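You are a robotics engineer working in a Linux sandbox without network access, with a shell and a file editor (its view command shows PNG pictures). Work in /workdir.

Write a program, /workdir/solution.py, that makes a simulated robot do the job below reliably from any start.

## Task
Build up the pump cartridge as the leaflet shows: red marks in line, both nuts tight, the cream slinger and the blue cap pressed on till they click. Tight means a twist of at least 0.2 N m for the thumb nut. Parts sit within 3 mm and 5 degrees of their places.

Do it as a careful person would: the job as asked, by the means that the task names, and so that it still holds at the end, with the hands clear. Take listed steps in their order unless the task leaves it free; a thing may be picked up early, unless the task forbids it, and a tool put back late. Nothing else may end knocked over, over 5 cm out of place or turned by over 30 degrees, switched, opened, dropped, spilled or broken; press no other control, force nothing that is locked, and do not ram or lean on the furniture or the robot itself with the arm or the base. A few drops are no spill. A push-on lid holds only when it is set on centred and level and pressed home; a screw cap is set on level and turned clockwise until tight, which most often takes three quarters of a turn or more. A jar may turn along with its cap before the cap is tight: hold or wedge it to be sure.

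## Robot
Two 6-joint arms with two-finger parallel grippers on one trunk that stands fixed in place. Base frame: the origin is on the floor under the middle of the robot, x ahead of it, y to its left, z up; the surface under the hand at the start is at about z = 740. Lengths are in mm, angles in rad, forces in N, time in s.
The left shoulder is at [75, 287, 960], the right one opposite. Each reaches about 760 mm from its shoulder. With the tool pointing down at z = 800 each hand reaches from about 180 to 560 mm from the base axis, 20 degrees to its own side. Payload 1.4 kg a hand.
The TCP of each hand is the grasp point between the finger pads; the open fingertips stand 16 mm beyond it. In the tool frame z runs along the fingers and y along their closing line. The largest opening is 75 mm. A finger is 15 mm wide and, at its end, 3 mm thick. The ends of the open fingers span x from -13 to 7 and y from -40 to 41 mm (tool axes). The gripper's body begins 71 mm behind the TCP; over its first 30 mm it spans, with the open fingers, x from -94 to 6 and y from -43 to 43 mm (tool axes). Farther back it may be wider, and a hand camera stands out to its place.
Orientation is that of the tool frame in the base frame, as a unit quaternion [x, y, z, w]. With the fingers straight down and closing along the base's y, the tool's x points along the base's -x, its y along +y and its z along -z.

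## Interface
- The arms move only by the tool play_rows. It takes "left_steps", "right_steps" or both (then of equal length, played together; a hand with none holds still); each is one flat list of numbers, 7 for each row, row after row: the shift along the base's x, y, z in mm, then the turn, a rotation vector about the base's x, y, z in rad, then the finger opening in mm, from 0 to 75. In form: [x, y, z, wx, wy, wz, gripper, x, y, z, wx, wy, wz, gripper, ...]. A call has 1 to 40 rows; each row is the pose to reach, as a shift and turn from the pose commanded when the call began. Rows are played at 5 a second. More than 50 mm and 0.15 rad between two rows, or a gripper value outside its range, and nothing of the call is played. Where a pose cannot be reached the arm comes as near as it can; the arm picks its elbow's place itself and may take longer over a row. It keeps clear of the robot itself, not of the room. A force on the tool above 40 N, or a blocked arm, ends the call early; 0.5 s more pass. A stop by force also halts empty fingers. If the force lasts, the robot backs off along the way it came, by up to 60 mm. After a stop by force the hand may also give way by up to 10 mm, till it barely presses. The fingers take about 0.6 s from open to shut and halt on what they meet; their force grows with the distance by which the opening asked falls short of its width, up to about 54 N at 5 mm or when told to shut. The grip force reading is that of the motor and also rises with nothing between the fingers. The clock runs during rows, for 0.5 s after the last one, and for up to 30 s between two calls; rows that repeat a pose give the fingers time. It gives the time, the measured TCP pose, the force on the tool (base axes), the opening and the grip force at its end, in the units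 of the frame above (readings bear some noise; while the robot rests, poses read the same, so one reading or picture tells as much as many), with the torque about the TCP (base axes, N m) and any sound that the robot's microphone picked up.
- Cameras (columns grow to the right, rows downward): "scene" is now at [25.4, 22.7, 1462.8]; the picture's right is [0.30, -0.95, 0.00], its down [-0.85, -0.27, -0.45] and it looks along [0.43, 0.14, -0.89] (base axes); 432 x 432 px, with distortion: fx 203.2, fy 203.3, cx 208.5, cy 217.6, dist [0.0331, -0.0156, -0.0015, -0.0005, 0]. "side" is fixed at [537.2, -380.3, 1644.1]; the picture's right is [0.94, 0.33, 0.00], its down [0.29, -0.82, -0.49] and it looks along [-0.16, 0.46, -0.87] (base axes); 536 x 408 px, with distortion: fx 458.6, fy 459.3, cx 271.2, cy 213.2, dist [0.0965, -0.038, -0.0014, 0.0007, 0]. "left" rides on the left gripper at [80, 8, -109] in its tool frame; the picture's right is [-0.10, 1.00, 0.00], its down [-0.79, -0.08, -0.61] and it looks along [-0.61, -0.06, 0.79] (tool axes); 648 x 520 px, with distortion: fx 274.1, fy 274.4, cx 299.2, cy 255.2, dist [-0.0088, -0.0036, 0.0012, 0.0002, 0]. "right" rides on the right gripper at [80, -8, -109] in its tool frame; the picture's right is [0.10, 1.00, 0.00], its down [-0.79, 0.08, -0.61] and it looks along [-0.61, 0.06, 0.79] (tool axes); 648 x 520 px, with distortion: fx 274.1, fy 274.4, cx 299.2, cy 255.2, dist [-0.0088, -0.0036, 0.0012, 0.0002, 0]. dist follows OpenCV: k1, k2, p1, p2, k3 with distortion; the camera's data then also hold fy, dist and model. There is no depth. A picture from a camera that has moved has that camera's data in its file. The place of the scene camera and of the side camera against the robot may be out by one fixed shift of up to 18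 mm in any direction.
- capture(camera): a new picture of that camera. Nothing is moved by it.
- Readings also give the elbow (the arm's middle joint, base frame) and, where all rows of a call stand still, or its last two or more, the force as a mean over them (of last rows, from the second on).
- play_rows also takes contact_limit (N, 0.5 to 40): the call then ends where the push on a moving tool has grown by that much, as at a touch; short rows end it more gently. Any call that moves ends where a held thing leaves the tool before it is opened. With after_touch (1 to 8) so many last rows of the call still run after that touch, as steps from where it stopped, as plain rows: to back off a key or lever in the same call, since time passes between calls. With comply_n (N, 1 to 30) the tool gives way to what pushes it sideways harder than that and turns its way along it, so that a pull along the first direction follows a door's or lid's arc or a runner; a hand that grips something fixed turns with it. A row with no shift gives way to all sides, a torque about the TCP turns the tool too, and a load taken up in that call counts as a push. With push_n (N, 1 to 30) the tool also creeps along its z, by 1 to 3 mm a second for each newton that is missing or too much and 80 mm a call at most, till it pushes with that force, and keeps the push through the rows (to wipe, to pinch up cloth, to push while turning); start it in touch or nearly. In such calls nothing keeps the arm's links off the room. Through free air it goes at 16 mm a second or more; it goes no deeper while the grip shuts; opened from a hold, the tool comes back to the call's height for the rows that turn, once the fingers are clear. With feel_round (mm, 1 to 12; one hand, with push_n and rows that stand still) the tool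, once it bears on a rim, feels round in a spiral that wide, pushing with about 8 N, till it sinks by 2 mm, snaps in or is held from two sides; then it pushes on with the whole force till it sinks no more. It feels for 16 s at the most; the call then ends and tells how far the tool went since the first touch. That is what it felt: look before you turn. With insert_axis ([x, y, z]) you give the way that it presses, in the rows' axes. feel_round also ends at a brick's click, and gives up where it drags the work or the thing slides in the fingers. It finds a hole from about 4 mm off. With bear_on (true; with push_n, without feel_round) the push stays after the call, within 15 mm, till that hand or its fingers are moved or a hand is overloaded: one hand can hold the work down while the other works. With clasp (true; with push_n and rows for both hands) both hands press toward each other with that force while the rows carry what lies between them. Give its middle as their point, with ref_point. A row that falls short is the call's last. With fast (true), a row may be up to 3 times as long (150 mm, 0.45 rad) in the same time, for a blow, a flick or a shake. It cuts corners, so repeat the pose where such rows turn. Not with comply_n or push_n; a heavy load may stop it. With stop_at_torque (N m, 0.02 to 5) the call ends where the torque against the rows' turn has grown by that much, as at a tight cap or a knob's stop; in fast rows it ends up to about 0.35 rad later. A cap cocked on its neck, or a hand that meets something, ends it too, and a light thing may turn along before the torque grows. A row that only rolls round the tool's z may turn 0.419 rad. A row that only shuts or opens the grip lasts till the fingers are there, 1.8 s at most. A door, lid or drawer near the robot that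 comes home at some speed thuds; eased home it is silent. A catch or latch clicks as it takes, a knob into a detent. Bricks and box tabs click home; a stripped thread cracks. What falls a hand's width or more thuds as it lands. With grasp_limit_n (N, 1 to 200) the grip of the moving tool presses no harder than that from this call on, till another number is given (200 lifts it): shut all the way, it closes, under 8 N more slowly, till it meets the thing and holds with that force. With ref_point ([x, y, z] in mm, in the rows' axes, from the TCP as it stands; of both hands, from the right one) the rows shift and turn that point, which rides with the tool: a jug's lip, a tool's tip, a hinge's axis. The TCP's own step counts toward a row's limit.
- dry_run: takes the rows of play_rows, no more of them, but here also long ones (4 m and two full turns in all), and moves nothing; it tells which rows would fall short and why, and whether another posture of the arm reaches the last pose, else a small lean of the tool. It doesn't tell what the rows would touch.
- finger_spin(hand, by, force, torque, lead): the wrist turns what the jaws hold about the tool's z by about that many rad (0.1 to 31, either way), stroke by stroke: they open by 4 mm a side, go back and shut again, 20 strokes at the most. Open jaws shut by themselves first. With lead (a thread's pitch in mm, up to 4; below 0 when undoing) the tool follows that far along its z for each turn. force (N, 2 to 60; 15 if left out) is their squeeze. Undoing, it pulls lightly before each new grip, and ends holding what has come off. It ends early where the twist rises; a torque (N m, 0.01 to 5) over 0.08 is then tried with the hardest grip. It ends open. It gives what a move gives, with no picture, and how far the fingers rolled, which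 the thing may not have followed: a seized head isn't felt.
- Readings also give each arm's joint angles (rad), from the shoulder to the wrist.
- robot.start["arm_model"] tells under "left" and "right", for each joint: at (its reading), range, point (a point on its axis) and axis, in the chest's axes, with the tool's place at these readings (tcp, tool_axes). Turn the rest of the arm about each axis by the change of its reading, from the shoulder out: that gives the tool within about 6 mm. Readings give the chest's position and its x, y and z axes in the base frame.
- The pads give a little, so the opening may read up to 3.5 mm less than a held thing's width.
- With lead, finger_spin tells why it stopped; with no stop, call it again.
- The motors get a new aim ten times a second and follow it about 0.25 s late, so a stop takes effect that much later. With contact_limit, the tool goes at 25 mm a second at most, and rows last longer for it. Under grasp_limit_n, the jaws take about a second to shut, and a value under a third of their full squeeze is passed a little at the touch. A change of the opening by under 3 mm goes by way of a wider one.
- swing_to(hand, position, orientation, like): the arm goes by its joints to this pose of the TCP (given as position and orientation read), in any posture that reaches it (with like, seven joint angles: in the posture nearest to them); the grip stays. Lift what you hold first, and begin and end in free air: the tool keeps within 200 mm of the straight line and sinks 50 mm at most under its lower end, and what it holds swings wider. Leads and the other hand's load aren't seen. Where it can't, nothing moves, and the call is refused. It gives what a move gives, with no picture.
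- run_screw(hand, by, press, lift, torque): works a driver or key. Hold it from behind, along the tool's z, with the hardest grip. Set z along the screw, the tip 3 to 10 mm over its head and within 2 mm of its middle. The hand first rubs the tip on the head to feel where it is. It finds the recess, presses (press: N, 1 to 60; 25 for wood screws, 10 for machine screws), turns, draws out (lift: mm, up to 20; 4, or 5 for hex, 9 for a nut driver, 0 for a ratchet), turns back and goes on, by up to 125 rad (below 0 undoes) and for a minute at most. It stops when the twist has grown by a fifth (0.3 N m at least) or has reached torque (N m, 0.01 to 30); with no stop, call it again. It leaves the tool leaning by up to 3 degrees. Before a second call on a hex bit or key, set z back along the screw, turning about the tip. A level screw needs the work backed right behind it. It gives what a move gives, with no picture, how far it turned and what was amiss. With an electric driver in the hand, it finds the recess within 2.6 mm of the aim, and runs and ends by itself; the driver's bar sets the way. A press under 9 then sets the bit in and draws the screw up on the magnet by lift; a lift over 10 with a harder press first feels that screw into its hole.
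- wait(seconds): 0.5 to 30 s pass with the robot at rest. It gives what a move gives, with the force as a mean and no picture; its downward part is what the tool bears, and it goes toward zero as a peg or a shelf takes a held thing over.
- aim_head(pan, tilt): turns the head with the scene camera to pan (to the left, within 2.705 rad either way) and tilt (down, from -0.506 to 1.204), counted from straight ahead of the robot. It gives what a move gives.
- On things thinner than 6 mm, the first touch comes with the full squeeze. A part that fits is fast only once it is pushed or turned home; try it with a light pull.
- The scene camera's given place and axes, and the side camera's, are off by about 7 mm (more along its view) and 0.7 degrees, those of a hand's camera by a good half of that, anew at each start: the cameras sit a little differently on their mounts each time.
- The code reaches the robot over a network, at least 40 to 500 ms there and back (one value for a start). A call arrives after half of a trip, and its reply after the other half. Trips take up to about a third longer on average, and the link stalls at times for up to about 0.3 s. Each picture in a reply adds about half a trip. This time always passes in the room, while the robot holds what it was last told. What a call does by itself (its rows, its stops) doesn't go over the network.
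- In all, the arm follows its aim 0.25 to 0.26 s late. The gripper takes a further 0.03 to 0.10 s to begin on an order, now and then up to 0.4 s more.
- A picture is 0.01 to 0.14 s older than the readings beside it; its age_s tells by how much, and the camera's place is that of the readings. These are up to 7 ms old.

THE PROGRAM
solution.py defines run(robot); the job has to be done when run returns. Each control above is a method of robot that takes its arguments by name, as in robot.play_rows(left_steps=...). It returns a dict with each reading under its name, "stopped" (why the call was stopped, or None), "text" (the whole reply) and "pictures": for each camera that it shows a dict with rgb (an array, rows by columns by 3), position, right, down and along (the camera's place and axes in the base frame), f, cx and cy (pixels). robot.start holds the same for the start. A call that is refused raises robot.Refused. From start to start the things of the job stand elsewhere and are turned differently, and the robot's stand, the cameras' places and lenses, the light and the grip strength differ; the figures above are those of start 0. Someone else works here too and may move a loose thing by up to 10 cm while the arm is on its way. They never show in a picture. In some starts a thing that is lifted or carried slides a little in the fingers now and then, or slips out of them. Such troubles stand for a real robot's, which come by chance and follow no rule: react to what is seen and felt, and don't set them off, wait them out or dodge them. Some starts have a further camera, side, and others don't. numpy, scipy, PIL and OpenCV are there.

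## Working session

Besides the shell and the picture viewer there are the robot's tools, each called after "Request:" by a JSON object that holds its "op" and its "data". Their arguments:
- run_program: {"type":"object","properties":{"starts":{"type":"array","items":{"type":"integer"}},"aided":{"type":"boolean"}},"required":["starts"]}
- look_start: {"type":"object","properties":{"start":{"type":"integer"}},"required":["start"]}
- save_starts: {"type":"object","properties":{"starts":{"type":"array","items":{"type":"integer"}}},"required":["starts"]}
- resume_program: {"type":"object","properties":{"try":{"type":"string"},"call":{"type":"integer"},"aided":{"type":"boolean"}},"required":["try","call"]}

Start 0 reads:
time_s: 0.0
left_position: [257.7, 86.9, 1004.8]
left_orientation: [0.002, 1.0, -0.003, -0.002]
left_force: [-0.1, 0.0, 0.5]
left_wrist_torque: [-0.02, -0.02, -0.01]
left_opening: 75.1
left_gripper_force: 0.0
left_joint angles: [0.719, 0.194, 0.0, 1.513, 1.433, 1.564, 0.716]
left_elbow: [115.1, 251.6, 1218.3]
right_position: [303.5, -134.5, 997.8]
right_orientation: [-0.002, 1.0, -0.002, -0.006]
right_force: [0.2, -0.5, -0.1]
right_wrist_torque: [0.0, 0.0, 0.0]
right_opening: 74.7
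right_gripper_force: 0.1
right_joint angles: [0.522, 0.243, 0.0, 1.485, 1.428, 1.569, 0.518]
right_elbow: [133.4, -257.7, 1215.8]
chest position: [0.0, -0.3, 960.0]
chest axes: [[1.0, 0.0, 0.0], [0.0, 1.0, 0.0], [0.0, 0.0, 1.0]]
head pan, tilt: [0.309, 1.1]
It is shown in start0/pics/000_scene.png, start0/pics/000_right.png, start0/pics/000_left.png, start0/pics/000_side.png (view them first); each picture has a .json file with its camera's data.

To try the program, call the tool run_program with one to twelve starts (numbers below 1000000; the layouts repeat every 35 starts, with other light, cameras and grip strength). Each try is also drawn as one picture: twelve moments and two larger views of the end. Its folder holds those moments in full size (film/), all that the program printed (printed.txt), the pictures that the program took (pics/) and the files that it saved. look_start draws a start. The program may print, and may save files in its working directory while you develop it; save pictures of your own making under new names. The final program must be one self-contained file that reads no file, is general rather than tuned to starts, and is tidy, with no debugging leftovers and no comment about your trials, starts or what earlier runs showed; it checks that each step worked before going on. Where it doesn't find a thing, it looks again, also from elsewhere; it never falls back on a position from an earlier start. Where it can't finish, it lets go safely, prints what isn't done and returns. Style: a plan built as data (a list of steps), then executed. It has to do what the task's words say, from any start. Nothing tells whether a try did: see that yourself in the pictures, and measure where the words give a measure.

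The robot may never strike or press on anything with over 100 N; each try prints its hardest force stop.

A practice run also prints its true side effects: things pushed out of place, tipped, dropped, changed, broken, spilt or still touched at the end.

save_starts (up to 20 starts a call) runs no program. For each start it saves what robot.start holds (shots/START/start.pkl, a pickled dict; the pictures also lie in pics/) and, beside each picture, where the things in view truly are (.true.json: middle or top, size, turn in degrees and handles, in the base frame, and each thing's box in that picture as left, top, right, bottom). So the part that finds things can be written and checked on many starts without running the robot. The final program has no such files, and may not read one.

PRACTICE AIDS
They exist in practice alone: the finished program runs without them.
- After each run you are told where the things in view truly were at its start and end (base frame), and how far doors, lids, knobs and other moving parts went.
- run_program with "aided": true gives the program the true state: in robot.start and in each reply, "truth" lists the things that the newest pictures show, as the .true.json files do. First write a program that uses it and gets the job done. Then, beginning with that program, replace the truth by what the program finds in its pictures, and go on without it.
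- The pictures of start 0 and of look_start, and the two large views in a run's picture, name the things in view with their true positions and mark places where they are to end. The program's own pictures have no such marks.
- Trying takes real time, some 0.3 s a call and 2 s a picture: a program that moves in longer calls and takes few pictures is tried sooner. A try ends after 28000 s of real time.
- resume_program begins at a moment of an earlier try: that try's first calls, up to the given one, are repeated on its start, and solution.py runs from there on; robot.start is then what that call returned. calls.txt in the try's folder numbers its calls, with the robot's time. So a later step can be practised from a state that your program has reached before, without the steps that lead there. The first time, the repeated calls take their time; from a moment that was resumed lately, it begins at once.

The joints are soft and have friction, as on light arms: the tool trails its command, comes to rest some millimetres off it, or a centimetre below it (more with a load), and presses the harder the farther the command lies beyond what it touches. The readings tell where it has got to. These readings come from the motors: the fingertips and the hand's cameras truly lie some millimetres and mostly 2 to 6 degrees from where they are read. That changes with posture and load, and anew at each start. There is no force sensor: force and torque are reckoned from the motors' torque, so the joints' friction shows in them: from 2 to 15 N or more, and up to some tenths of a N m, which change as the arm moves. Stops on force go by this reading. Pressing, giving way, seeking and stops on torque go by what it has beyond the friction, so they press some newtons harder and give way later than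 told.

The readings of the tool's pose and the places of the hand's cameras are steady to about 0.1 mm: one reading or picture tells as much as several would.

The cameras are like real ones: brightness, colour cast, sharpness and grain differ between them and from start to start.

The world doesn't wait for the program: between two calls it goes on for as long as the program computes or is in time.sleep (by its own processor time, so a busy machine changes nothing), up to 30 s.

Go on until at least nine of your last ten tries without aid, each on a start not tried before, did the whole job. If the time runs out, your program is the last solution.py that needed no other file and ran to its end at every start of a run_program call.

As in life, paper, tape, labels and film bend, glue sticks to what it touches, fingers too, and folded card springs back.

```bash
cd /workdir; ls -laR . | head -50; for f in start0/pics/*.json; do echo $f; cat $f; echo; done; nproc; free -g; python3 -V
```

```text
.:
total 16
drwxr-xr-x  4 agent agent 4096 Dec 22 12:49 .
drwxr-xr-x 22 root  root  4096 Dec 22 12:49 ..
drwxr-xr-x  2 agent agent 4096 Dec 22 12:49 pics
drwxr-xr-x  3 agent agent 4096 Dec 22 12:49 start0

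./pics:
total 8
drwxr-xr-x 2 agent agent 4096 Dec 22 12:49 .
drwxr-xr-x 4 agent agent 4096 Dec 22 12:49 ..

./start0:
total 12
drwxr-xr-x 3 agent agent 4096 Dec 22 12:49 .
drwxr-xr-x 4 agent agent 4096 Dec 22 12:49 ..
drwxr-xr-x 2 agent agent 4096 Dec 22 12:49 pics

./start0/pics:
total 1412
drwxr-xr-x 2 agent agent   4096 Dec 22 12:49 .
drwxr-xr-x 3 agent agent   4096 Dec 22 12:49 ..
-rw-r--r-- 1 agent agent    275 Jan  1  1970 000_left.json
-rw-r--r-- 1 agent agent 411119 Jan  1  1970 000_left.png
-rw-r--r-- 1 agent agent    276 Jan  1  1970 000_right.json
-rw-r--r-- 1 agent agent 422553 Jan  1  1970 000_right.png
-rw-r--r-- 1 agent agent    274 Jan  1  1970 000_scene.json
-rw-r--r-- 1 agent agent 252847 Jan  1  1970 000_scene.png
-rw-r--r-- 1 agent agent    273 Jan  1  1970 000_side.json
-rw-r--r-- 1 agent agent 324856 Jan  1  1970 000_side.png
start0/pics/000_left.json
{"position": [177.4, 97.1, 1114.1], "right": [0.1006, 0.9949, -0.0073], "down": [0.7889, -0.0754, 0.6099], "along": [0.6062, -0.0671, -0.7924], "f": 274.1, "cx": 299.2, "cy": 255.2, "fy": 274.4, "dist": [-0.0088, -0.0036, 0.0012, 0.0002, 0], "model": "radial", "age_s": 0.05}
start0/pics/000_right.json
{"position": [224.5, -142.2, 1109.5], "right": [-0.1014, 0.9948, -0.0042], "down": [0.795, 0.0835, 0.6008], "along": [0.5981, 0.0576, -0.7994], "f": 274.1, "cx": 299.2, "cy": 255.2, "fy": 274.4, "dist": [-0.0088, -0.0036, 0.0012, 0.0002, 0], "model": "radial", "age_s": 0.022}
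start0/pics/000_scene.json
{"position": [25.4, 22.7, 1462.8], "right": [0.3038, -0.9527, 0.0], "down": [-0.8492, -0.2708, -0.4533], "along": [0.4318, 0.1377, -0.8914], "f": 203.2, "cx": 208.5, "cy": 217.6, "fy": 203.3, "dist": [0.0331, -0.0156, -0.0015, -0.0005, 0], "model": "radial", "age_s": 0.051}
start0/pics/000_side.json
{"position": [537.2, -380.3, 1644.1], "right": [0.9436, 0.331, 0.0], "down": [0.2884, -0.8222, -0.4907], "along": [-0.1624, 0.4631, -0.8713], "f": 458.6, "cx": 271.2, "cy": 213.2, "fy": 459.3, "dist": [0.0965, -0.038, -0.0014, 0.0007, 0], "model": "radial", "age_s": 0.025}
2
               total        used        free      shared  buff/cache   available
Mem:               3           0           3           0           0           3
Swap:              0           0           0
Python 3.13.15
```

View /workdir/start0/pics/000_scene.png

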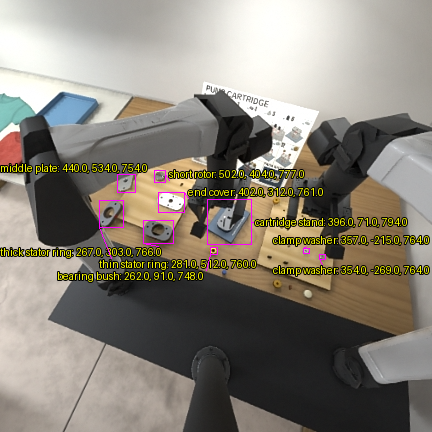

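View /workdir/start0/pics/000_right.png

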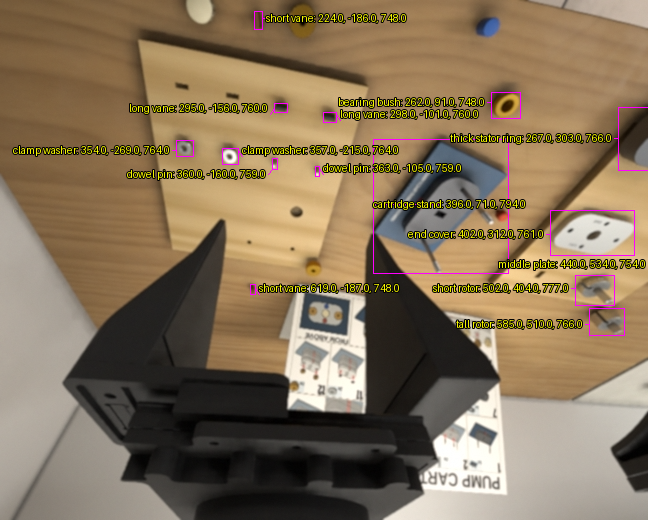

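View /workdir/start0/pics/000_left.png

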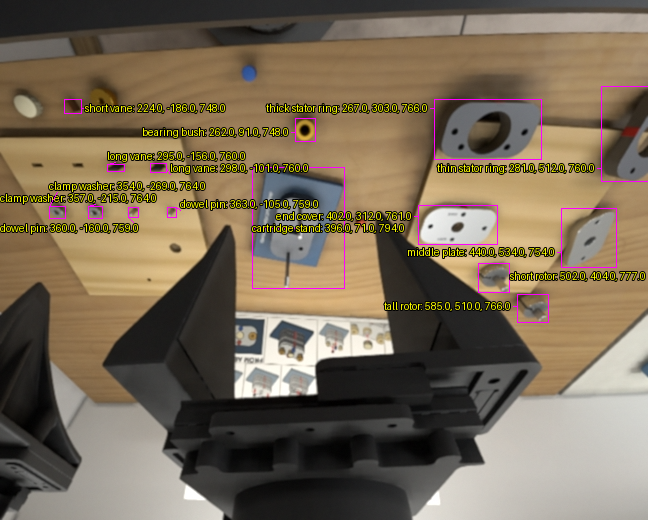

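View /workdir/start0/pics/000_side.png

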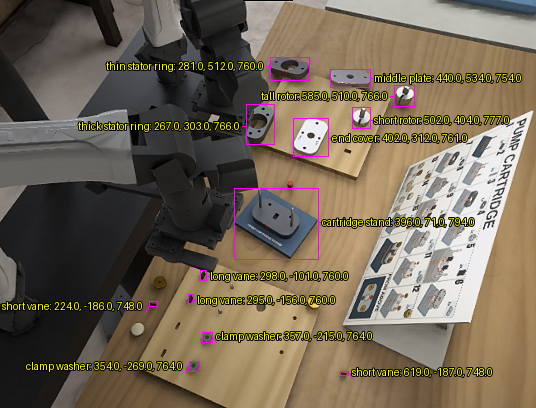

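Request:
{"op": "save_starts", "data": {"starts": [0,1,2,3,4,5,6,7,8,9,10,11,12,13,14,15,16,17,18,19]}}

```text
shots/0: start.pkl, pics/000_scene.true.json, pics/000_right.true.json, pics/000_left.true.json, pics/000_side.true.json
shots/1: start.pkl, pics/000_scene.true.json, pics/000_right.true.json, pics/000_left.true.json, pics/000_side.true.json
shots/2: start.pkl, pics/000_scene.true.json, pics/000_right.true.json, pics/000_left.true.json, pics/000_side.true.json
shots/3: start.pkl, pics/000_scene.true.json, pics/000_right.true.json, pics/000_left.true.json, pics/000_side.true.json
shots/4: start.pkl, pics/000_scene.true.json, pics/000_right.true.json, pics/000_left.true.json, pics/000_side.true.json
shots/5: start.pkl, pics/000_scene.true.json, pics/000_right.true.json, pics/000_left.true.json, pics/000_side.true.json
shots/6: start.pkl, pics/000_scene.true.json, pics/000_right.true.json, pics/000_left.true.json, pics/000_side.true.json
shots/7: start.pkl, pics/000_scene.true.json, pics/000_right.true.json, pics/000_left.true.json, pics/000_side.true.json
shots/8: start.pkl, pics/000_scene.true.json, pics/000_right.true.json, pics/000_left.true.json, pics/000_side.true.json
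shots/9: start.pkl, pics/000_scene.true.json, pics/000_right.true.json, pics/000_left.true.json, pics/000_side.true.json
shots/10: start.pkl, pics/000_scene.true.json, pics/000_right.true.json, pics/000_left.true.json, pics/000_side.true.json
shots/11: start.pkl, pics/000_scene.true.json, pics/000_right.true.json, pics/000_left.true.json, pics/000_side.true.json
shots/12: start.pkl, pics/000_scene.true.json, pics/000_right.true.json, pics/000_left.true.json, pics/000_side.true.json
shots/13: start.pkl, pics/000_scene.true.json, pics/000_right.true.json, pics/000_left.true.json, pics/000_side.true.json
shots/14: start.pkl, pics/000_scene.true.json, pics/000_right.true.json, pics/000_left.true.json, pics/000_side.true.json
shots/15: start.pkl, pics/000_scene.true.json, pics/000_right.true.json, pics/000_left.true.json, pics/000_side.true.json
shots/16: start.pkl, pics/000_scene.true.json, pics/000_right.true.json, pics/000_left.true.json, pics/000_side.true.json
shots/17: start.pkl, pics/000_scene.true.json, pics/000_right.true.json, pics/000_left.true.json, pics/000_side.true.json
shots/18: start.pkl, pics/000_scene.true.json, pics/000_right.true.json, pics/000_left.true.json, pics/000_side.true.json
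shots/19: start.pkl, pics/000_scene.true.json, pics/000_right.true.json, pics/000_left.true.json, pics/000_side.true.json
```

```bash
cd /workdir; ls -R shots | head -40; for f in shots/0/pics/*.true.json; do echo $f; cat $f; echo; done; pip list 2>/dev/null; which gcc g++ cc
```

```text
shots:
0
1
10
11
12
13
14
15
16
17
18
19
2
3
4
5
6
7
8
9

shots/0:
pics
start.pkl

shots/0/pics:
000_left.json
000_left.png
000_left.true.json
000_right.json
000_right.png
000_right.true.json
000_scene.json
000_scene.png
000_scene.true.json
000_side.json
000_side.png
000_side.true.json

shots/0/pics/000_left.true.json
{"time_s": 0.0, "things": [{"name": "cartridge stand", "centre": [396.0, 71.0, 794.0], "size": [150.0, 110.0, 108.0], "yaw": -15.0, "tilt": 0, "foot_top_z": [740.0, 847.0], "box": [252, 167, 344, 288]}, {"name": "thick stator ring", "centre": [267.0, 303.0, 766.0], "size": [104.0, 60.0, 22.0], "yaw": -92.0, "tilt": 0, "foot_top_z": [755.0, 777.0], "box": [434, 99, 541, 159]}, {"name": "middle plate", "centre": [440.0, 534.0, 754.0], "size": [104.0, 60.0, 10.0], "yaw": 21.0, "tilt": 13, "foot_top_z": [738.0, 770.0], "box": [561, 208, 616, 267]}, {"name": "thin stator ring", "centre": [281.0, 512.0, 760.0], "size": [104.0, 60.0, 16.0], "yaw": -12.0, "tilt": 14, "foot_top_z": [738.0, 782.0], "box": [601, 86, 661, 181]}, {"name": "end cover", "centre": [402.0, 312.0, 761.0], "size": [104.0, 60.0, 12.0], "yaw": -94.0, "tilt": 0, "foot_top_z": [755.0, 767.0], "box": [418, 205, 497, 244]}, {"name": "tall rotor", "centre": [585.0, 510.0, 766.0], "size": [41.0, 42.0, 52.0], "yaw": 71.0, "tilt": 0, "foot_top_z": [740.0, 792.0], "box": [517, 294, 548, 322]}, {"name": "short rotor", "centre": [502.0, 404.0, 777.0], "size": [41.0, 42.0, 44.0], "yaw": 86.0, "tilt": 0, "foot_top_z": [755.0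, 799.0], "box": [478, 263, 509, 292]}, {"name": "long vane", "centre": [298.0, -101.0, 760.0], "size": [13.0, 4.0, 21.0], "yaw": -93.0, "tilt": 0, "foot_top_z": [749.0, 770.0], "box": [150, 163, 166, 172]}, {"name": "short vane", "centre": [619.0, -187.0, 748.0], "size": [13.0, 4.0, 15.0], "yaw": 14.0, "tilt": 0, "foot_top_z": [740.0, 755.0]}, {"name": "dowel pin", "centre": [363.0, -105.0, 759.0], "size": [6.0, 6.0, 26.0], "yaw": -93.0, "tilt": 0, "foot_top_z": [746.0, 772.0], "box": [167, 207, 176, 217]}, {"name": "clamp washer", "centre": [357.0, -215.0, 764.0], "size": [18.0, 18.0, 4.0], "yaw": -93.0, "tilt": 0, "foot_top_z": [762.0, 766.0], "box": [88, 206, 102, 218]}, {"name": "long vane", "centre": [295.0, -156.0, 760.0], "size": [13.0, 4.0, 21.0], "yaw": -93.0, "tilt": 0, "foot_top_z": [749.0, 770.0], "box": [107, 164, 124, 171]}, {"name": "short vane", "centre": [224.0, -186.0, 748.0], "size": [13.0, 4.0, 15.0], "yaw": 10.0, "tilt": 0, "foot_top_z": [740.0, 755.0], "box": [64, 99, 81, 113]}, {"name": "dowel pin", "centre": [360.0, -160.0, 759.0], "size": [6.0, 6.0, 26.0], "yaw": -93.0, "tilt": 0, "foot_top_z": [746.0, 772.0], "box": [128, 207, 138, 217]}, {"name": "clamp washer", "centre": [354.0, -269.0, 764.0], "size": [18.0, 18.0, 4.0], "yaw": -93.0, "tilt": 0, "foot_top_z": [762.0, 766.0], "box": [49, 206, 65, 218]}, {"name": "bearing bush", "centre": [262.0, 91.0, 748.0], "size": [24.0, 24.0, 17.0], "yaw": 19.0, "tilt": 0, "foot_top_z": [740.0, 757.0], "box": [295, 118, 315, 141]}]}
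shots/0/pics/000_right.true.json
{"time_s": 0.0, "things": [{"name": "cartridge stand", "centre": [396.0, 71.0, 794.0], "size": [150.0, 110.0, 108.0], "yaw": -15.0, "tilt": 0, "foot_top_z": [740.0, 847.0], "box": [373, 139, 508, 273]}, {"name": "thick stator ring", "centre": [267.0, 303.0, 766.0], "size": [104.0, 60.0, 22.0], "yaw": -92.0, "tilt": 0, "foot_top_z": [755.0, 777.0], "box": [618, 107, 661, 170]}, {"name": "middle plate", "centre": [440.0, 534.0, 754.0], "size": [104.0, 60.0, 10.0], "yaw": 21.0, "tilt": 13, "foot_top_z": [738.0, 770.0], "box": [653, 274, 662, 288]}, {"name": "thin stator ring", "centre": [281.0, 512.0, 760.0], "size": [104.0, 60.0, 16.0], "yaw": -12.0, "tilt": 14, "foot_top_z": [738.0, 782.0]}, {"name": "end cover", "centre": [402.0, 312.0, 761.0], "size": [104.0, 60.0, 12.0], "yaw": -94.0, "tilt": 0, "foot_top_z": [755.0, 767.0], "box": [550, 210, 634, 255]}, {"name": "tall rotor", "centre": [585.0, 510.0, 766.0], "size": [41.0, 42.0, 52.0], "yaw": 71.0, "tilt": 0, "foot_top_z": [740.0, 792.0], "box": [589, 308, 624, 335]}, {"name": "short rotor", "centre": [502.0, 404.0, 777.0], "size": [41.0, 42.0, 44.0], "yaw": 86.0, "tilt": 0, "foot_top_z": [755.0, 799.0], "box": [575, 275, 614, 305]}, {"name": "long vane", "centre": [298.0, -101.0, 760.0], "size": [13.0, 4.0, 21.0], "yaw": -93.0, "tilt": 0, "foot_top_z": [749.0, 770.0], "box": [323, 112, 336, 122]}, {"name": "short vane", "centre": [619.0, -187.0, 748.0], "size": [13.0, 4.0, 15.0], "yaw": 14.0, "tilt": 0, "foot_top_z": [740.0, 755.0], "box": [250, 284, 255, 294]}, {"name": "dowel pin", "centre": [363.0, -105.0, 759.0], "size": [6.0, 6.0, 26.0], "yaw": -93.0, "tilt": 0, "foot_top_z": [746.0, 772.0], "box": [315, 166, 319, 176]}, {"name": "clamp washer", "centre": [357.0, -215.0, 764.0],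 "size": [18.0, 18.0, 4.0], "yaw": -93.0, "tilt": 0, "foot_top_z": [762.0, 766.0], "box": [222, 148, 238, 164]}, {"name": "long vane", "centre": [295.0, -156.0, 760.0], "size": [13.0, 4.0, 21.0], "yaw": -93.0, "tilt": 0, "foot_top_z": [749.0, 770.0], "box": [274, 103, 287, 112]}, {"name": "short vane", "centre": [224.0, -186.0, 748.0], "size": [13.0, 4.0, 15.0], "yaw": 10.0, "tilt": 0, "foot_top_z": [740.0, 755.0], "box": [254, 11, 262, 29]}, {"name": "dowel pin", "centre": [360.0, -160.0, 759.0], "size": [6.0, 6.0, 26.0], "yaw": -93.0, "tilt": 0, "foot_top_z": [746.0, 772.0], "box": [272, 158, 277, 169]}, {"name": "clamp washer", "centre": [354.0, -269.0, 764.0], "size": [18.0, 18.0, 4.0], "yaw": -93.0, "tilt": 0, "foot_top_z": [762.0, 766.0], "box": [176, 140, 193, 156]}, {"name": "bearing bush", "centre": [262.0, 91.0, 748.0], "size": [24.0, 24.0, 17.0], "yaw": 19.0, "tilt": 0, "foot_top_z": [740.0, 757.0], "box": [491, 92, 520, 118]}]}
shots/0/pics/000_scene.true.json
{"time_s": 0.0, "things": [{"name": "cartridge stand", "centre": [396.0, 71.0, 794.0], "size": [150.0, 110.0, 108.0], "yaw": -15.0, "tilt": 0, "foot_top_z": [740.0, 847.0], "box": [207, 199, 251, 244]}, {"name": "thick stator ring", "centre": [267.0, 303.0, 766.0], "size": [104.0, 60.0, 22.0], "yaw": -92.0, "tilt": 0, "foot_top_z": [755.0, 777.0], "box": [143, 220, 173, 243]}, {"name": "middle plate", "centre": [440.0, 534.0, 754.0], "size": [104.0, 60.0, 10.0], "yaw": 21.0, "tilt": 13, "foot_top_z": [738.0, 770.0], "box": [117, 174, 135, 192]}, {"name": "thin stator ring", "centre": [281.0, 512.0, 760.0], "size": [104.0, 60.0, 16.0], "yaw": -12.0, "tilt": 14, "foot_top_z": [738.0, 782.0], "box": [99, 200, 123, 227]}, {"name": "end cover", "centre": [402.0, 312.0, 761.0], "size": [104.0, 60.0, 12.0], "yaw":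 -94.0, "tilt": 0, "foot_top_z": [755.0, 767.0], "box": [158, 192, 184, 212]}, {"name": "tall rotor", "centre": [585.0, 510.0, 766.0], "size": [41.0, 42.0, 52.0], "yaw": 71.0, "tilt": 0, "foot_top_z": [740.0, 792.0]}, {"name": "short rotor", "centre": [502.0, 404.0, 777.0], "size": [41.0, 42.0, 44.0], "yaw": 86.0, "tilt": 0, "foot_top_z": [755.0, 799.0], "box": [154, 170, 165, 182]}, {"name": "long vane", "centre": [298.0, -101.0, 760.0], "size": [13.0, 4.0, 21.0], "yaw": -93.0, "tilt": 0, "foot_top_z": [749.0, 770.0]}, {"name": "short vane", "centre": [619.0, -187.0, 748.0], "size": [13.0, 4.0, 15.0], "yaw": 14.0, "tilt": 0, "foot_top_z": [740.0, 755.0]}, {"name": "dowel pin", "centre": [363.0, -105.0, 759.0], "size": [6.0, 6.0, 26.0], "yaw": -93.0, "tilt": 0, "foot_top_z": [746.0, 772.0]}, {"name": "clamp washer", "centre": [357.0, -215.0, 764.0], "size": [18.0, 18.0, 4.0], "yaw": -93.0, "tilt": 0, "foot_top_z": [762.0, 766.0], "box": [303, 248, 309, 253]}, {"name": "long vane", "centre": [295.0, -156.0, 760.0], "size": [13.0, 4.0, 21.0], "yaw": -93.0, "tilt": 0, "foot_top_z": [749.0, 770.0]}, {"name": "short vane", "centre": [224.0, -186.0, 748.0], "size": [13.0, 4.0, 15.0], "yaw": 10.0, "tilt": 0, "foot_top_z": [740.0, 755.0]}, {"name": "dowel pin", "centre": [360.0, -160.0, 759.0], "size": [6.0, 6.0, 26.0], "yaw": -93.0, "tilt": 0, "foot_top_z": [746.0, 772.0]}, {"name": "clamp washer", "centre": [354.0, -269.0, 764.0], "size": [18.0, 18.0, 4.0], "yaw": -93.0, "tilt": 0, "foot_top_z": [762.0, 766.0], "box": [319, 254, 325, 259]}, {"name": "bearing bush", "centre": [262.0, 91.0, 748.0], "size": [24.0, 24.0, 17.0], "yaw": 19.0, "tilt": 0, "foot_top_z": [740.0, 757.0], "box": [210, 247, 217, 254]}]}
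shots/0/pics/000_side.true.json
{"time_s": 0.0, "things": [{"name": "cartridge stand", "centre": [396.0, 71.0, 794.0], "size": [150.0, 110.0, 108.0], "yaw": -15.0, "tilt": 0, "foot_top_z": [740.0, 847.0], "box": [234, 188, 318, 259]}, {"name": "thick stator ring", "centre": [267.0, 303.0, 766.0], "size": [104.0, 60.0, 22.0], "yaw": -92.0, "tilt": 0, "foot_top_z": [755.0, 777.0], "box": [246, 104, 274, 144]}, {"name": "middle plate", "centre": [440.0, 534.0, 754.0], "size": [104.0, 60.0, 10.0], "yaw": 21.0, "tilt": 13, "foot_top_z": [738.0, 770.0], "box": [330, 69, 370, 87]}, {"name": "thin stator ring", "centre": [281.0, 512.0, 760.0], "size": [104.0, 60.0, 16.0], "yaw": -12.0, "tilt": 14, "foot_top_z": [738.0, 782.0], "box": [270, 57, 309, 80]}, {"name": "end cover", "centre": [402.0, 312.0, 761.0], "size": [104.0, 60.0, 12.0], "yaw": -94.0, "tilt": 0, "foot_top_z": [755.0, 767.0], "box": [293, 118, 328, 156]}, {"name": "tall rotor", "centre": [585.0, 510.0, 766.0], "size": [41.0, 42.0, 52.0], "yaw": 71.0, "tilt": 0, "foot_top_z": [740.0, 792.0], "box": [394, 85, 414, 106]}, {"name": "short rotor", "centre": [502.0, 404.0, 777.0], "size": [41.0, 42.0, 44.0], "yaw": 86.0, "tilt": 0, "foot_top_z": [755.0, 799.0], "box": [352, 107, 370, 128]}, {"name": "long vane", "centre": [298.0, -101.0, 760.0], "size": [13.0, 4.0, 21.0], "yaw": -93.0, "tilt": 0, "foot_top_z": [749.0, 770.0], "box": [200, 270, 206, 280]}, {"name": "short vane", "centre": [619.0, -187.0, 748.0], "size": [13.0, 4.0, 15.0], "yaw": 14.0, "tilt": 0, "foot_top_z": [740.0, 755.0], "box": [340, 371, 348, 375]}, {"name": "dowel pin", "centre": [363.0, -105.0, 759.0], "size": [6.0, 6.0, 26.0], "yaw": -93.0, "tilt": 0, "foot_top_z": [746.0, 772.0]}, {"name": "clamp washer", "centre": [357.0, -215.0, 764.0], "size":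 [18.0, 18.0, 4.0], "yaw": -93.0, "tilt": 0, "foot_top_z": [762.0, 766.0], "box": [202, 332, 212, 342]}, {"name": "long vane", "centre": [295.0, -156.0, 760.0], "size": [13.0, 4.0, 21.0], "yaw": -93.0, "tilt": 0, "foot_top_z": [749.0, 770.0], "box": [188, 294, 193, 303]}, {"name": "short vane", "centre": [224.0, -186.0, 748.0], "size": [13.0, 4.0, 15.0], "yaw": 10.0, "tilt": 0, "foot_top_z": [740.0, 755.0], "box": [149, 301, 157, 306]}, {"name": "dowel pin", "centre": [360.0, -160.0, 759.0], "size": [6.0, 6.0, 26.0], "yaw": -93.0, "tilt": 0, "foot_top_z": [746.0, 772.0]}, {"name": "clamp washer", "centre": [354.0, -269.0, 764.0], "size": [18.0, 18.0, 4.0], "yaw": -93.0, "tilt": 0, "foot_top_z": [762.0, 766.0], "box": [189, 361, 199, 371]}, {"name": "bearing bush", "centre": [262.0, 91.0, 748.0], "size": [24.0, 24.0, 17.0], "yaw": 19.0, "tilt": 0, "foot_top_z": [740.0, 757.0]}]}which: no gcc in (/usr/local/sbin:/usr/local/bin:/usr/sbin:/usr/bin:/sbin:/bin)
which: no g++ in (/usr/local/sbin:/usr/local/bin:/usr/sbin:/usr/bin:/sbin:/bin)
which: no cc in (/usr/local/sbin:/usr/local/bin:/usr/sbin:/usr/bin:/sbin:/bin)
```

Request:
{"op": "save_starts", "data": {"starts": [20,21,22,23,24,25,26,27,28,29,30,31,32,33,34,35,36,70]}}

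```text
shots/20: start.pkl, pics/000_scene.true.json, pics/000_right.true.json, pics/000_left.true.json, pics/000_side.true.json
shots/21: start.pkl, pics/000_scene.true.json, pics/000_right.true.json, pics/000_left.true.json, pics/000_side.true.json
shots/22: start.pkl, pics/000_scene.true.json, pics/000_right.true.json, pics/000_left.true.json, pics/000_side.true.json
shots/23: start.pkl, pics/000_scene.true.json, pics/000_right.true.json, pics/000_left.true.json, pics/000_side.true.json
shots/24: start.pkl, pics/000_scene.true.json, pics/000_right.true.json, pics/000_left.true.json, pics/000_side.true.json
shots/25: start.pkl, pics/000_scene.true.json, pics/000_right.true.json, pics/000_left.true.json, pics/000_side.true.json
shots/26: start.pkl, pics/000_scene.true.json, pics/000_right.true.json, pics/000_left.true.json, pics/000_side.true.json
shots/27: start.pkl, pics/000_scene.true.json, pics/000_right.true.json, pics/000_left.true.json, pics/000_side.true.json
shots/28: start.pkl, pics/000_scene.true.json, pics/000_right.true.json, pics/000_left.true.json, pics/000_side.true.json
shots/29: start.pkl, pics/000_scene.true.json, pics/000_right.true.json, pics/000_left.true.json, pics/000_side.true.json
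shots/30: start.pkl, pics/000_scene.true.json, pics/000_right.true.json, pics/000_left.true.json, pics/000_side.true.json
shots/31: start.pkl, pics/000_scene.true.json, pics/000_right.true.json, pics/000_left.true.json, pics/000_side.true.json
shots/32: start.pkl, pics/000_scene.true.json, pics/000_right.true.json, pics/000_left.true.json, pics/000_side.true.json
shots/33: start.pkl, pics/000_scene.true.json, pics/000_right.true.json, pics/000_left.true.json, pics/000_side.true.json
shots/34: start.pkl, pics/000_scene.true.json, pics/000_right.true.json, pics/000_left.true.json, pics/000_side.true.json
shots/35: start.pkl, pics/000_scene.true.json, pics/000_right.true.json, pics/000_left.true.json, pics/000_side.true.json
shots/36: start.pkl, pics/000_scene.true.json, pics/000_right.true.json, pics/000_left.true.json, pics/000_side.true.json
shots/70: start.pkl, pics/000_scene.true.json, pics/000_right.true.json, pics/000_left.true.json, pics/000_side.true.json
```

```bash
cd /workdir; python3 -c "
import pickle,numpy,scipy,cv2,PIL
print(numpy.__version__,scipy.__version__,cv2.__version__,PIL.__version__)
s=pickle.load(open('shots/0/start.pkl','rb'))
for k,v in s.items():
    if k!='pictures': print(k,v)
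print({k:list(v.keys()) for k,v in s['pictures'].items()})
"; python3 -c "import matplotlib"; python3 -c "import torch"; python3 -c "import sklearn"; python3 -c "import numba"; python3 -c "help('modules')" 2>/dev/null | head -80
```

```text
2.3.5 1.16.1 4.12.0 12.3.0
stopped None
text time_s: 0.0
left_position: [257.7, 86.9, 1004.8]
left_orientation: [0.002, 1.0, -0.003, -0.002]
left_force: [-0.1, 0.0, 0.5]
left_wrist_torque: [-0.02, -0.02, -0.01]
left_opening: 75.1
left_gripper_force: 0.0
left_joint angles: [0.719, 0.194, 0.0, 1.513, 1.433, 1.564, 0.716]
left_elbow: [115.1, 251.6, 1218.3]
right_position: [303.5, -134.5, 997.8]
right_orientation: [-0.002, 1.0, -0.002, -0.006]
right_force: [0.2, -0.5, -0.1]
right_wrist_torque: [0.0, 0.0, 0.0]
right_opening: 74.7
right_gripper_force: 0.1
right_joint angles: [0.522, 0.243, 0.0, 1.485, 1.428, 1.569, 0.518]
right_elbow: [133.4, -257.7, 1215.8]
chest position: [0.0, -0.3, 960.0]
chest axes: [[1.0, 0.0, 0.0], [0.0, 1.0, 0.0], [0.0, 0.0, 1.0]]
head pan, tilt: [0.309, 1.1]
time_s 0.0
left_position [257.7, 86.9, 1004.8]
left_orientation [0.002, 1.0, -0.003, -0.002]
left_force [-0.1, 0.0, 0.5]
left_wrist_torque [-0.02, -0.02, -0.01]
left_opening 75.1
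left_gripper_force 0.0
left_joint angles [0.719, 0.194, 0.0, 1.513, 1.433, 1.564, 0.716]
left_elbow [115.1, 251.6, 1218.3]
right_position [303.5, -134.5, 997.8]
right_orientation [-0.002, 1.0, -0.002, -0.006]
right_force [0.2, -0.5, -0.1]
right_wrist_torque [0.0, 0.0, 0.0]
right_opening 74.7
right_gripper_force 0.1
right_joint angles [0.522, 0.243, 0.0, 1.485, 1.428, 1.569, 0.518]
right_elbow [133.4, -257.7, 1215.8]
chest position [0.0, -0.3, 960.0]
chest axes [[1.0, 0.0, 0.0], [0.0, 1.0, 0.0], [0.0, 0.0, 1.0]]
head pan, tilt [0.309, 1.1]
arm_model {'left': {'at': [0.7196, 0.19426, 0.0, 1.51303, 1.43239, 1.56451, 0.71558], 'range': [[-2.58309, 3.01942], [-1.53589, 2.05949], [0.0, 0.0], [0.03491, 3.05433], [-1.53589, 1.53589], [0.03491, 3.10669], [-2.05949, 2.05949]], 'point': [[60.0, 300.0, -40.9], [75.0, 286.8, 0.0], [75.0, 286.8, 0.0], [113.4, 253.2, 259.0], [302.0, 87.9, 285.1], [331.9, 61.8, 211.2], [302.1, 87.6, 175.8]], 'axis': [[0.0, 0.0, -1.0], [0.6591, 0.7521, 0.0], [0.0, 0.0, 0.0], [0.6591, 0.7521, 0.0], [0.6591, 0.7521, 0.0], [0.7521, -0.6591, 0.0019], [0.0027, 0.0059, 1.0]], 'slides': [False, False, False, False, False, False, False], 'tcp': [257.7, 87.0, 45.0], 'tool_axes': [[-1.0, 0.0041, 0.0027], [0.004, 1.0, -0.0059], [-0.0027, -0.0059, -1.0]]}, 'right': {'at': [0.52168, 0.24243, 0.0, 1.4851, 1.42716, 1.56818, 0.51889], 'range': [[-2.58309, 3.01942], [-1.53589, 2.05949], [0.0, 0.0], [0.03491, 3.05433], [-1.53589, 1.53589], [0.03491, 3.10669], [-2.05949, 2.05949]], 'point': [[60.0, -300.0, -40.9], [77.3, -290.0, 0.0], [77.3, -290.0, 0.0], [132.3, -258.4, 256.3], [350.2, -133.1, 277.3], [383.6, -114.0, 202.8], [348.9, -133.8, 168.0]], 'axis': [[0.0, 0.0, 1.0], [-0.4984, 0.867, 0.0], [0.0, 0.0, 0.0], [-0.4984, 0.867, 0.0], [-0.4984, 0.867, 0.0], [-0.8669, -0.4984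, 0.0132], [-0.0127, -0.0043, -0.9999]], 'slides': [False, False, False, False, False, False, False], 'tcp': [303.3, -134.5, 37.6], 'tool_axes': [[-0.9999, -0.0029, 0.0127], [-0.0029, 1.0, -0.0043], [-0.0127, -0.0043, -0.9999]]}}
{'scene': ['position', 'right', 'down', 'along', 'f', 'cx', 'cy', 'fy', 'dist', 'model', 'age_s', 'rgb'], 'right': ['position', 'right', 'down', 'along', 'f', 'cx', 'cy', 'fy', 'dist', 'model', 'age_s', 'rgb'], 'left': ['position', 'right', 'down', 'along', 'f', 'cx', 'cy', 'fy', 'dist', 'model', 'age_s', 'rgb'], 'side': ['position', 'right', 'down', 'along', 'f', 'cx', 'cy', 'fy', 'dist', 'model', 'age_s', 'rgb']}

Please wait a moment while I gather a list of all available modules...

OpenGL              _stat               fcntl               readline
PIL                 _statistics         filecmp             reprlib
__future__          _string             fileinput           resource
__hello__           _strptime           fnmatch             rlcompleter
__phello__          _struct             fractions           robot_link
_abc                _suggestions        fsspec              runpy
_aix_support        _symtable           ftplib              sched
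_android_support    _sysconfig          functools           scipy
_apple_support      _sysconfigdata__linux_x86_64-linux-gnu gc                  secrets
_ast                _testbuffer         genericpath         select
_asyncio            _testcapi           getopt              selectors
_bisect             _testclinic         getpass             shelve
_blake2             _testclinic_limited gettext             shlex
_bz2                _testexternalinspection glfw                shutil
_codecs             _testimportmultiple glob                signal
_codecs_cn          _testinternalcapi   graphlib            site
_codecs_hk          _testlimitedcapi    grp                 smtplib
_codecs_iso2022     _testmultiphase     gzip                socket
_codecs_jp          _testsinglephase    hashlib             socketserver
_codecs_kr          _thread             heapq               sqlite3
_codecs_tw          _threading_local    hmac                sre_compile
_collections        _tokenize           html                sre_constants
_collections_abc    _tracemalloc        http                sre_parse
_colorize           _typing             idlelib             ssl
_compat_pickle      _uuid               imaplib             stat
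_compression        _warnings           importlib           statistics
_contextvars        _weakref            importlib_resources string
_csv                _weakrefset         inspect             stringprep
_ctypes             _xxtestfuzz         io                  struct
_ctypes_test        _zoneinfo           ipaddress           subprocess
_curses             abc                 itertools           symtable
_curses_panel       absl                json                sys
_datetime           antigravity         keyword             sysconfig
_dbm                argparse            linecache           syslog
_decimal            array               locale              tabnanny
_elementtree        ast                 logging             tarfile
_functools          asyncio             lzma                tempfile
_gdbm               atexit              mailbox             termios
_hashlib            base64              marshal             test
_heapq              bdb                 math                textwrap
_imp                binascii            mimetypes           this
_interpchannels     bisect              mmap                threading
_interpqueues       builtins            modulefinder        time
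_interpreters       bz2                 mujoco              timeit
_io                 cProfile            multiprocessing     tkinter
_ios_support        calendar            netrc               token
_json               cmath               ntpath              tokenize
_locale             cmd                 nturl2path          tomllib
_lsprof             code                numbers             trace
_lzma               codecs              numpy               traceback
_markupbase         codeop              opcode              tracemalloc
_md5                collections         operator            tty
_multibytecodec     colorsys            optparse            turtle
_multiprocessing    compileall          os                  turtledemo
_opcode             concurrent          pathlib             types
_opcode_metadata    configparser        pdb                 typing
_operator           contextlib          pickle              typing_extensions
_osx_support        contextvars         pickletools         unicodedata
_pickle             copy                pkgutil             unittest
_posixshmem         copyreg             platform            urllib
_posixsubprocess    csv                 plistlib            uuid
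_py_abc             ctypes              poplib              venv
_pydatetime         curses              posix               warnings
_pydecimal          cv2                 posixpath           wave
_pyio               dataclasses         pprint              weakref
_pylong             datetime            profile             webbrowser
_pyrepl             dbm                 pstats              wsgiref
_queue              decimal             pty                 xml
_random             difflib             pwd                 xmlrpc
_sha1               dis                 py_compile          xxlimited
_sha2               doctest             pyclbr              xxlimited_35
_sha3               email               pydoc               xxsubtype
_signal             encodings           pydoc_data          zipapp
_sitebuiltins       ensurepip           pyexpat             zipfile
_socket             enum                queue               zipimport
_sqlite3            errno               quopri              zipp
_sre                etils               random              zlibTraceback (most recent call last):
  File "<string>", line 1, in <module>
    import matplotlib
ModuleNotFoundError: No module named 'matplotlib'
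Traceback (most recent call last):
  File "<string>", line 1, in <module>
    import torch
ModuleNotFoundError: No module named 'torch'
Traceback (most recent call last):
  File "<string>", line 1, in <module>
    import sklearn
ModuleNotFoundError: No module named 'sklearn'
Traceback (most recent call last):
  File "<string>", line 1, in <module>
    import numba
ModuleNotFoundError: No module named 'numba'
```

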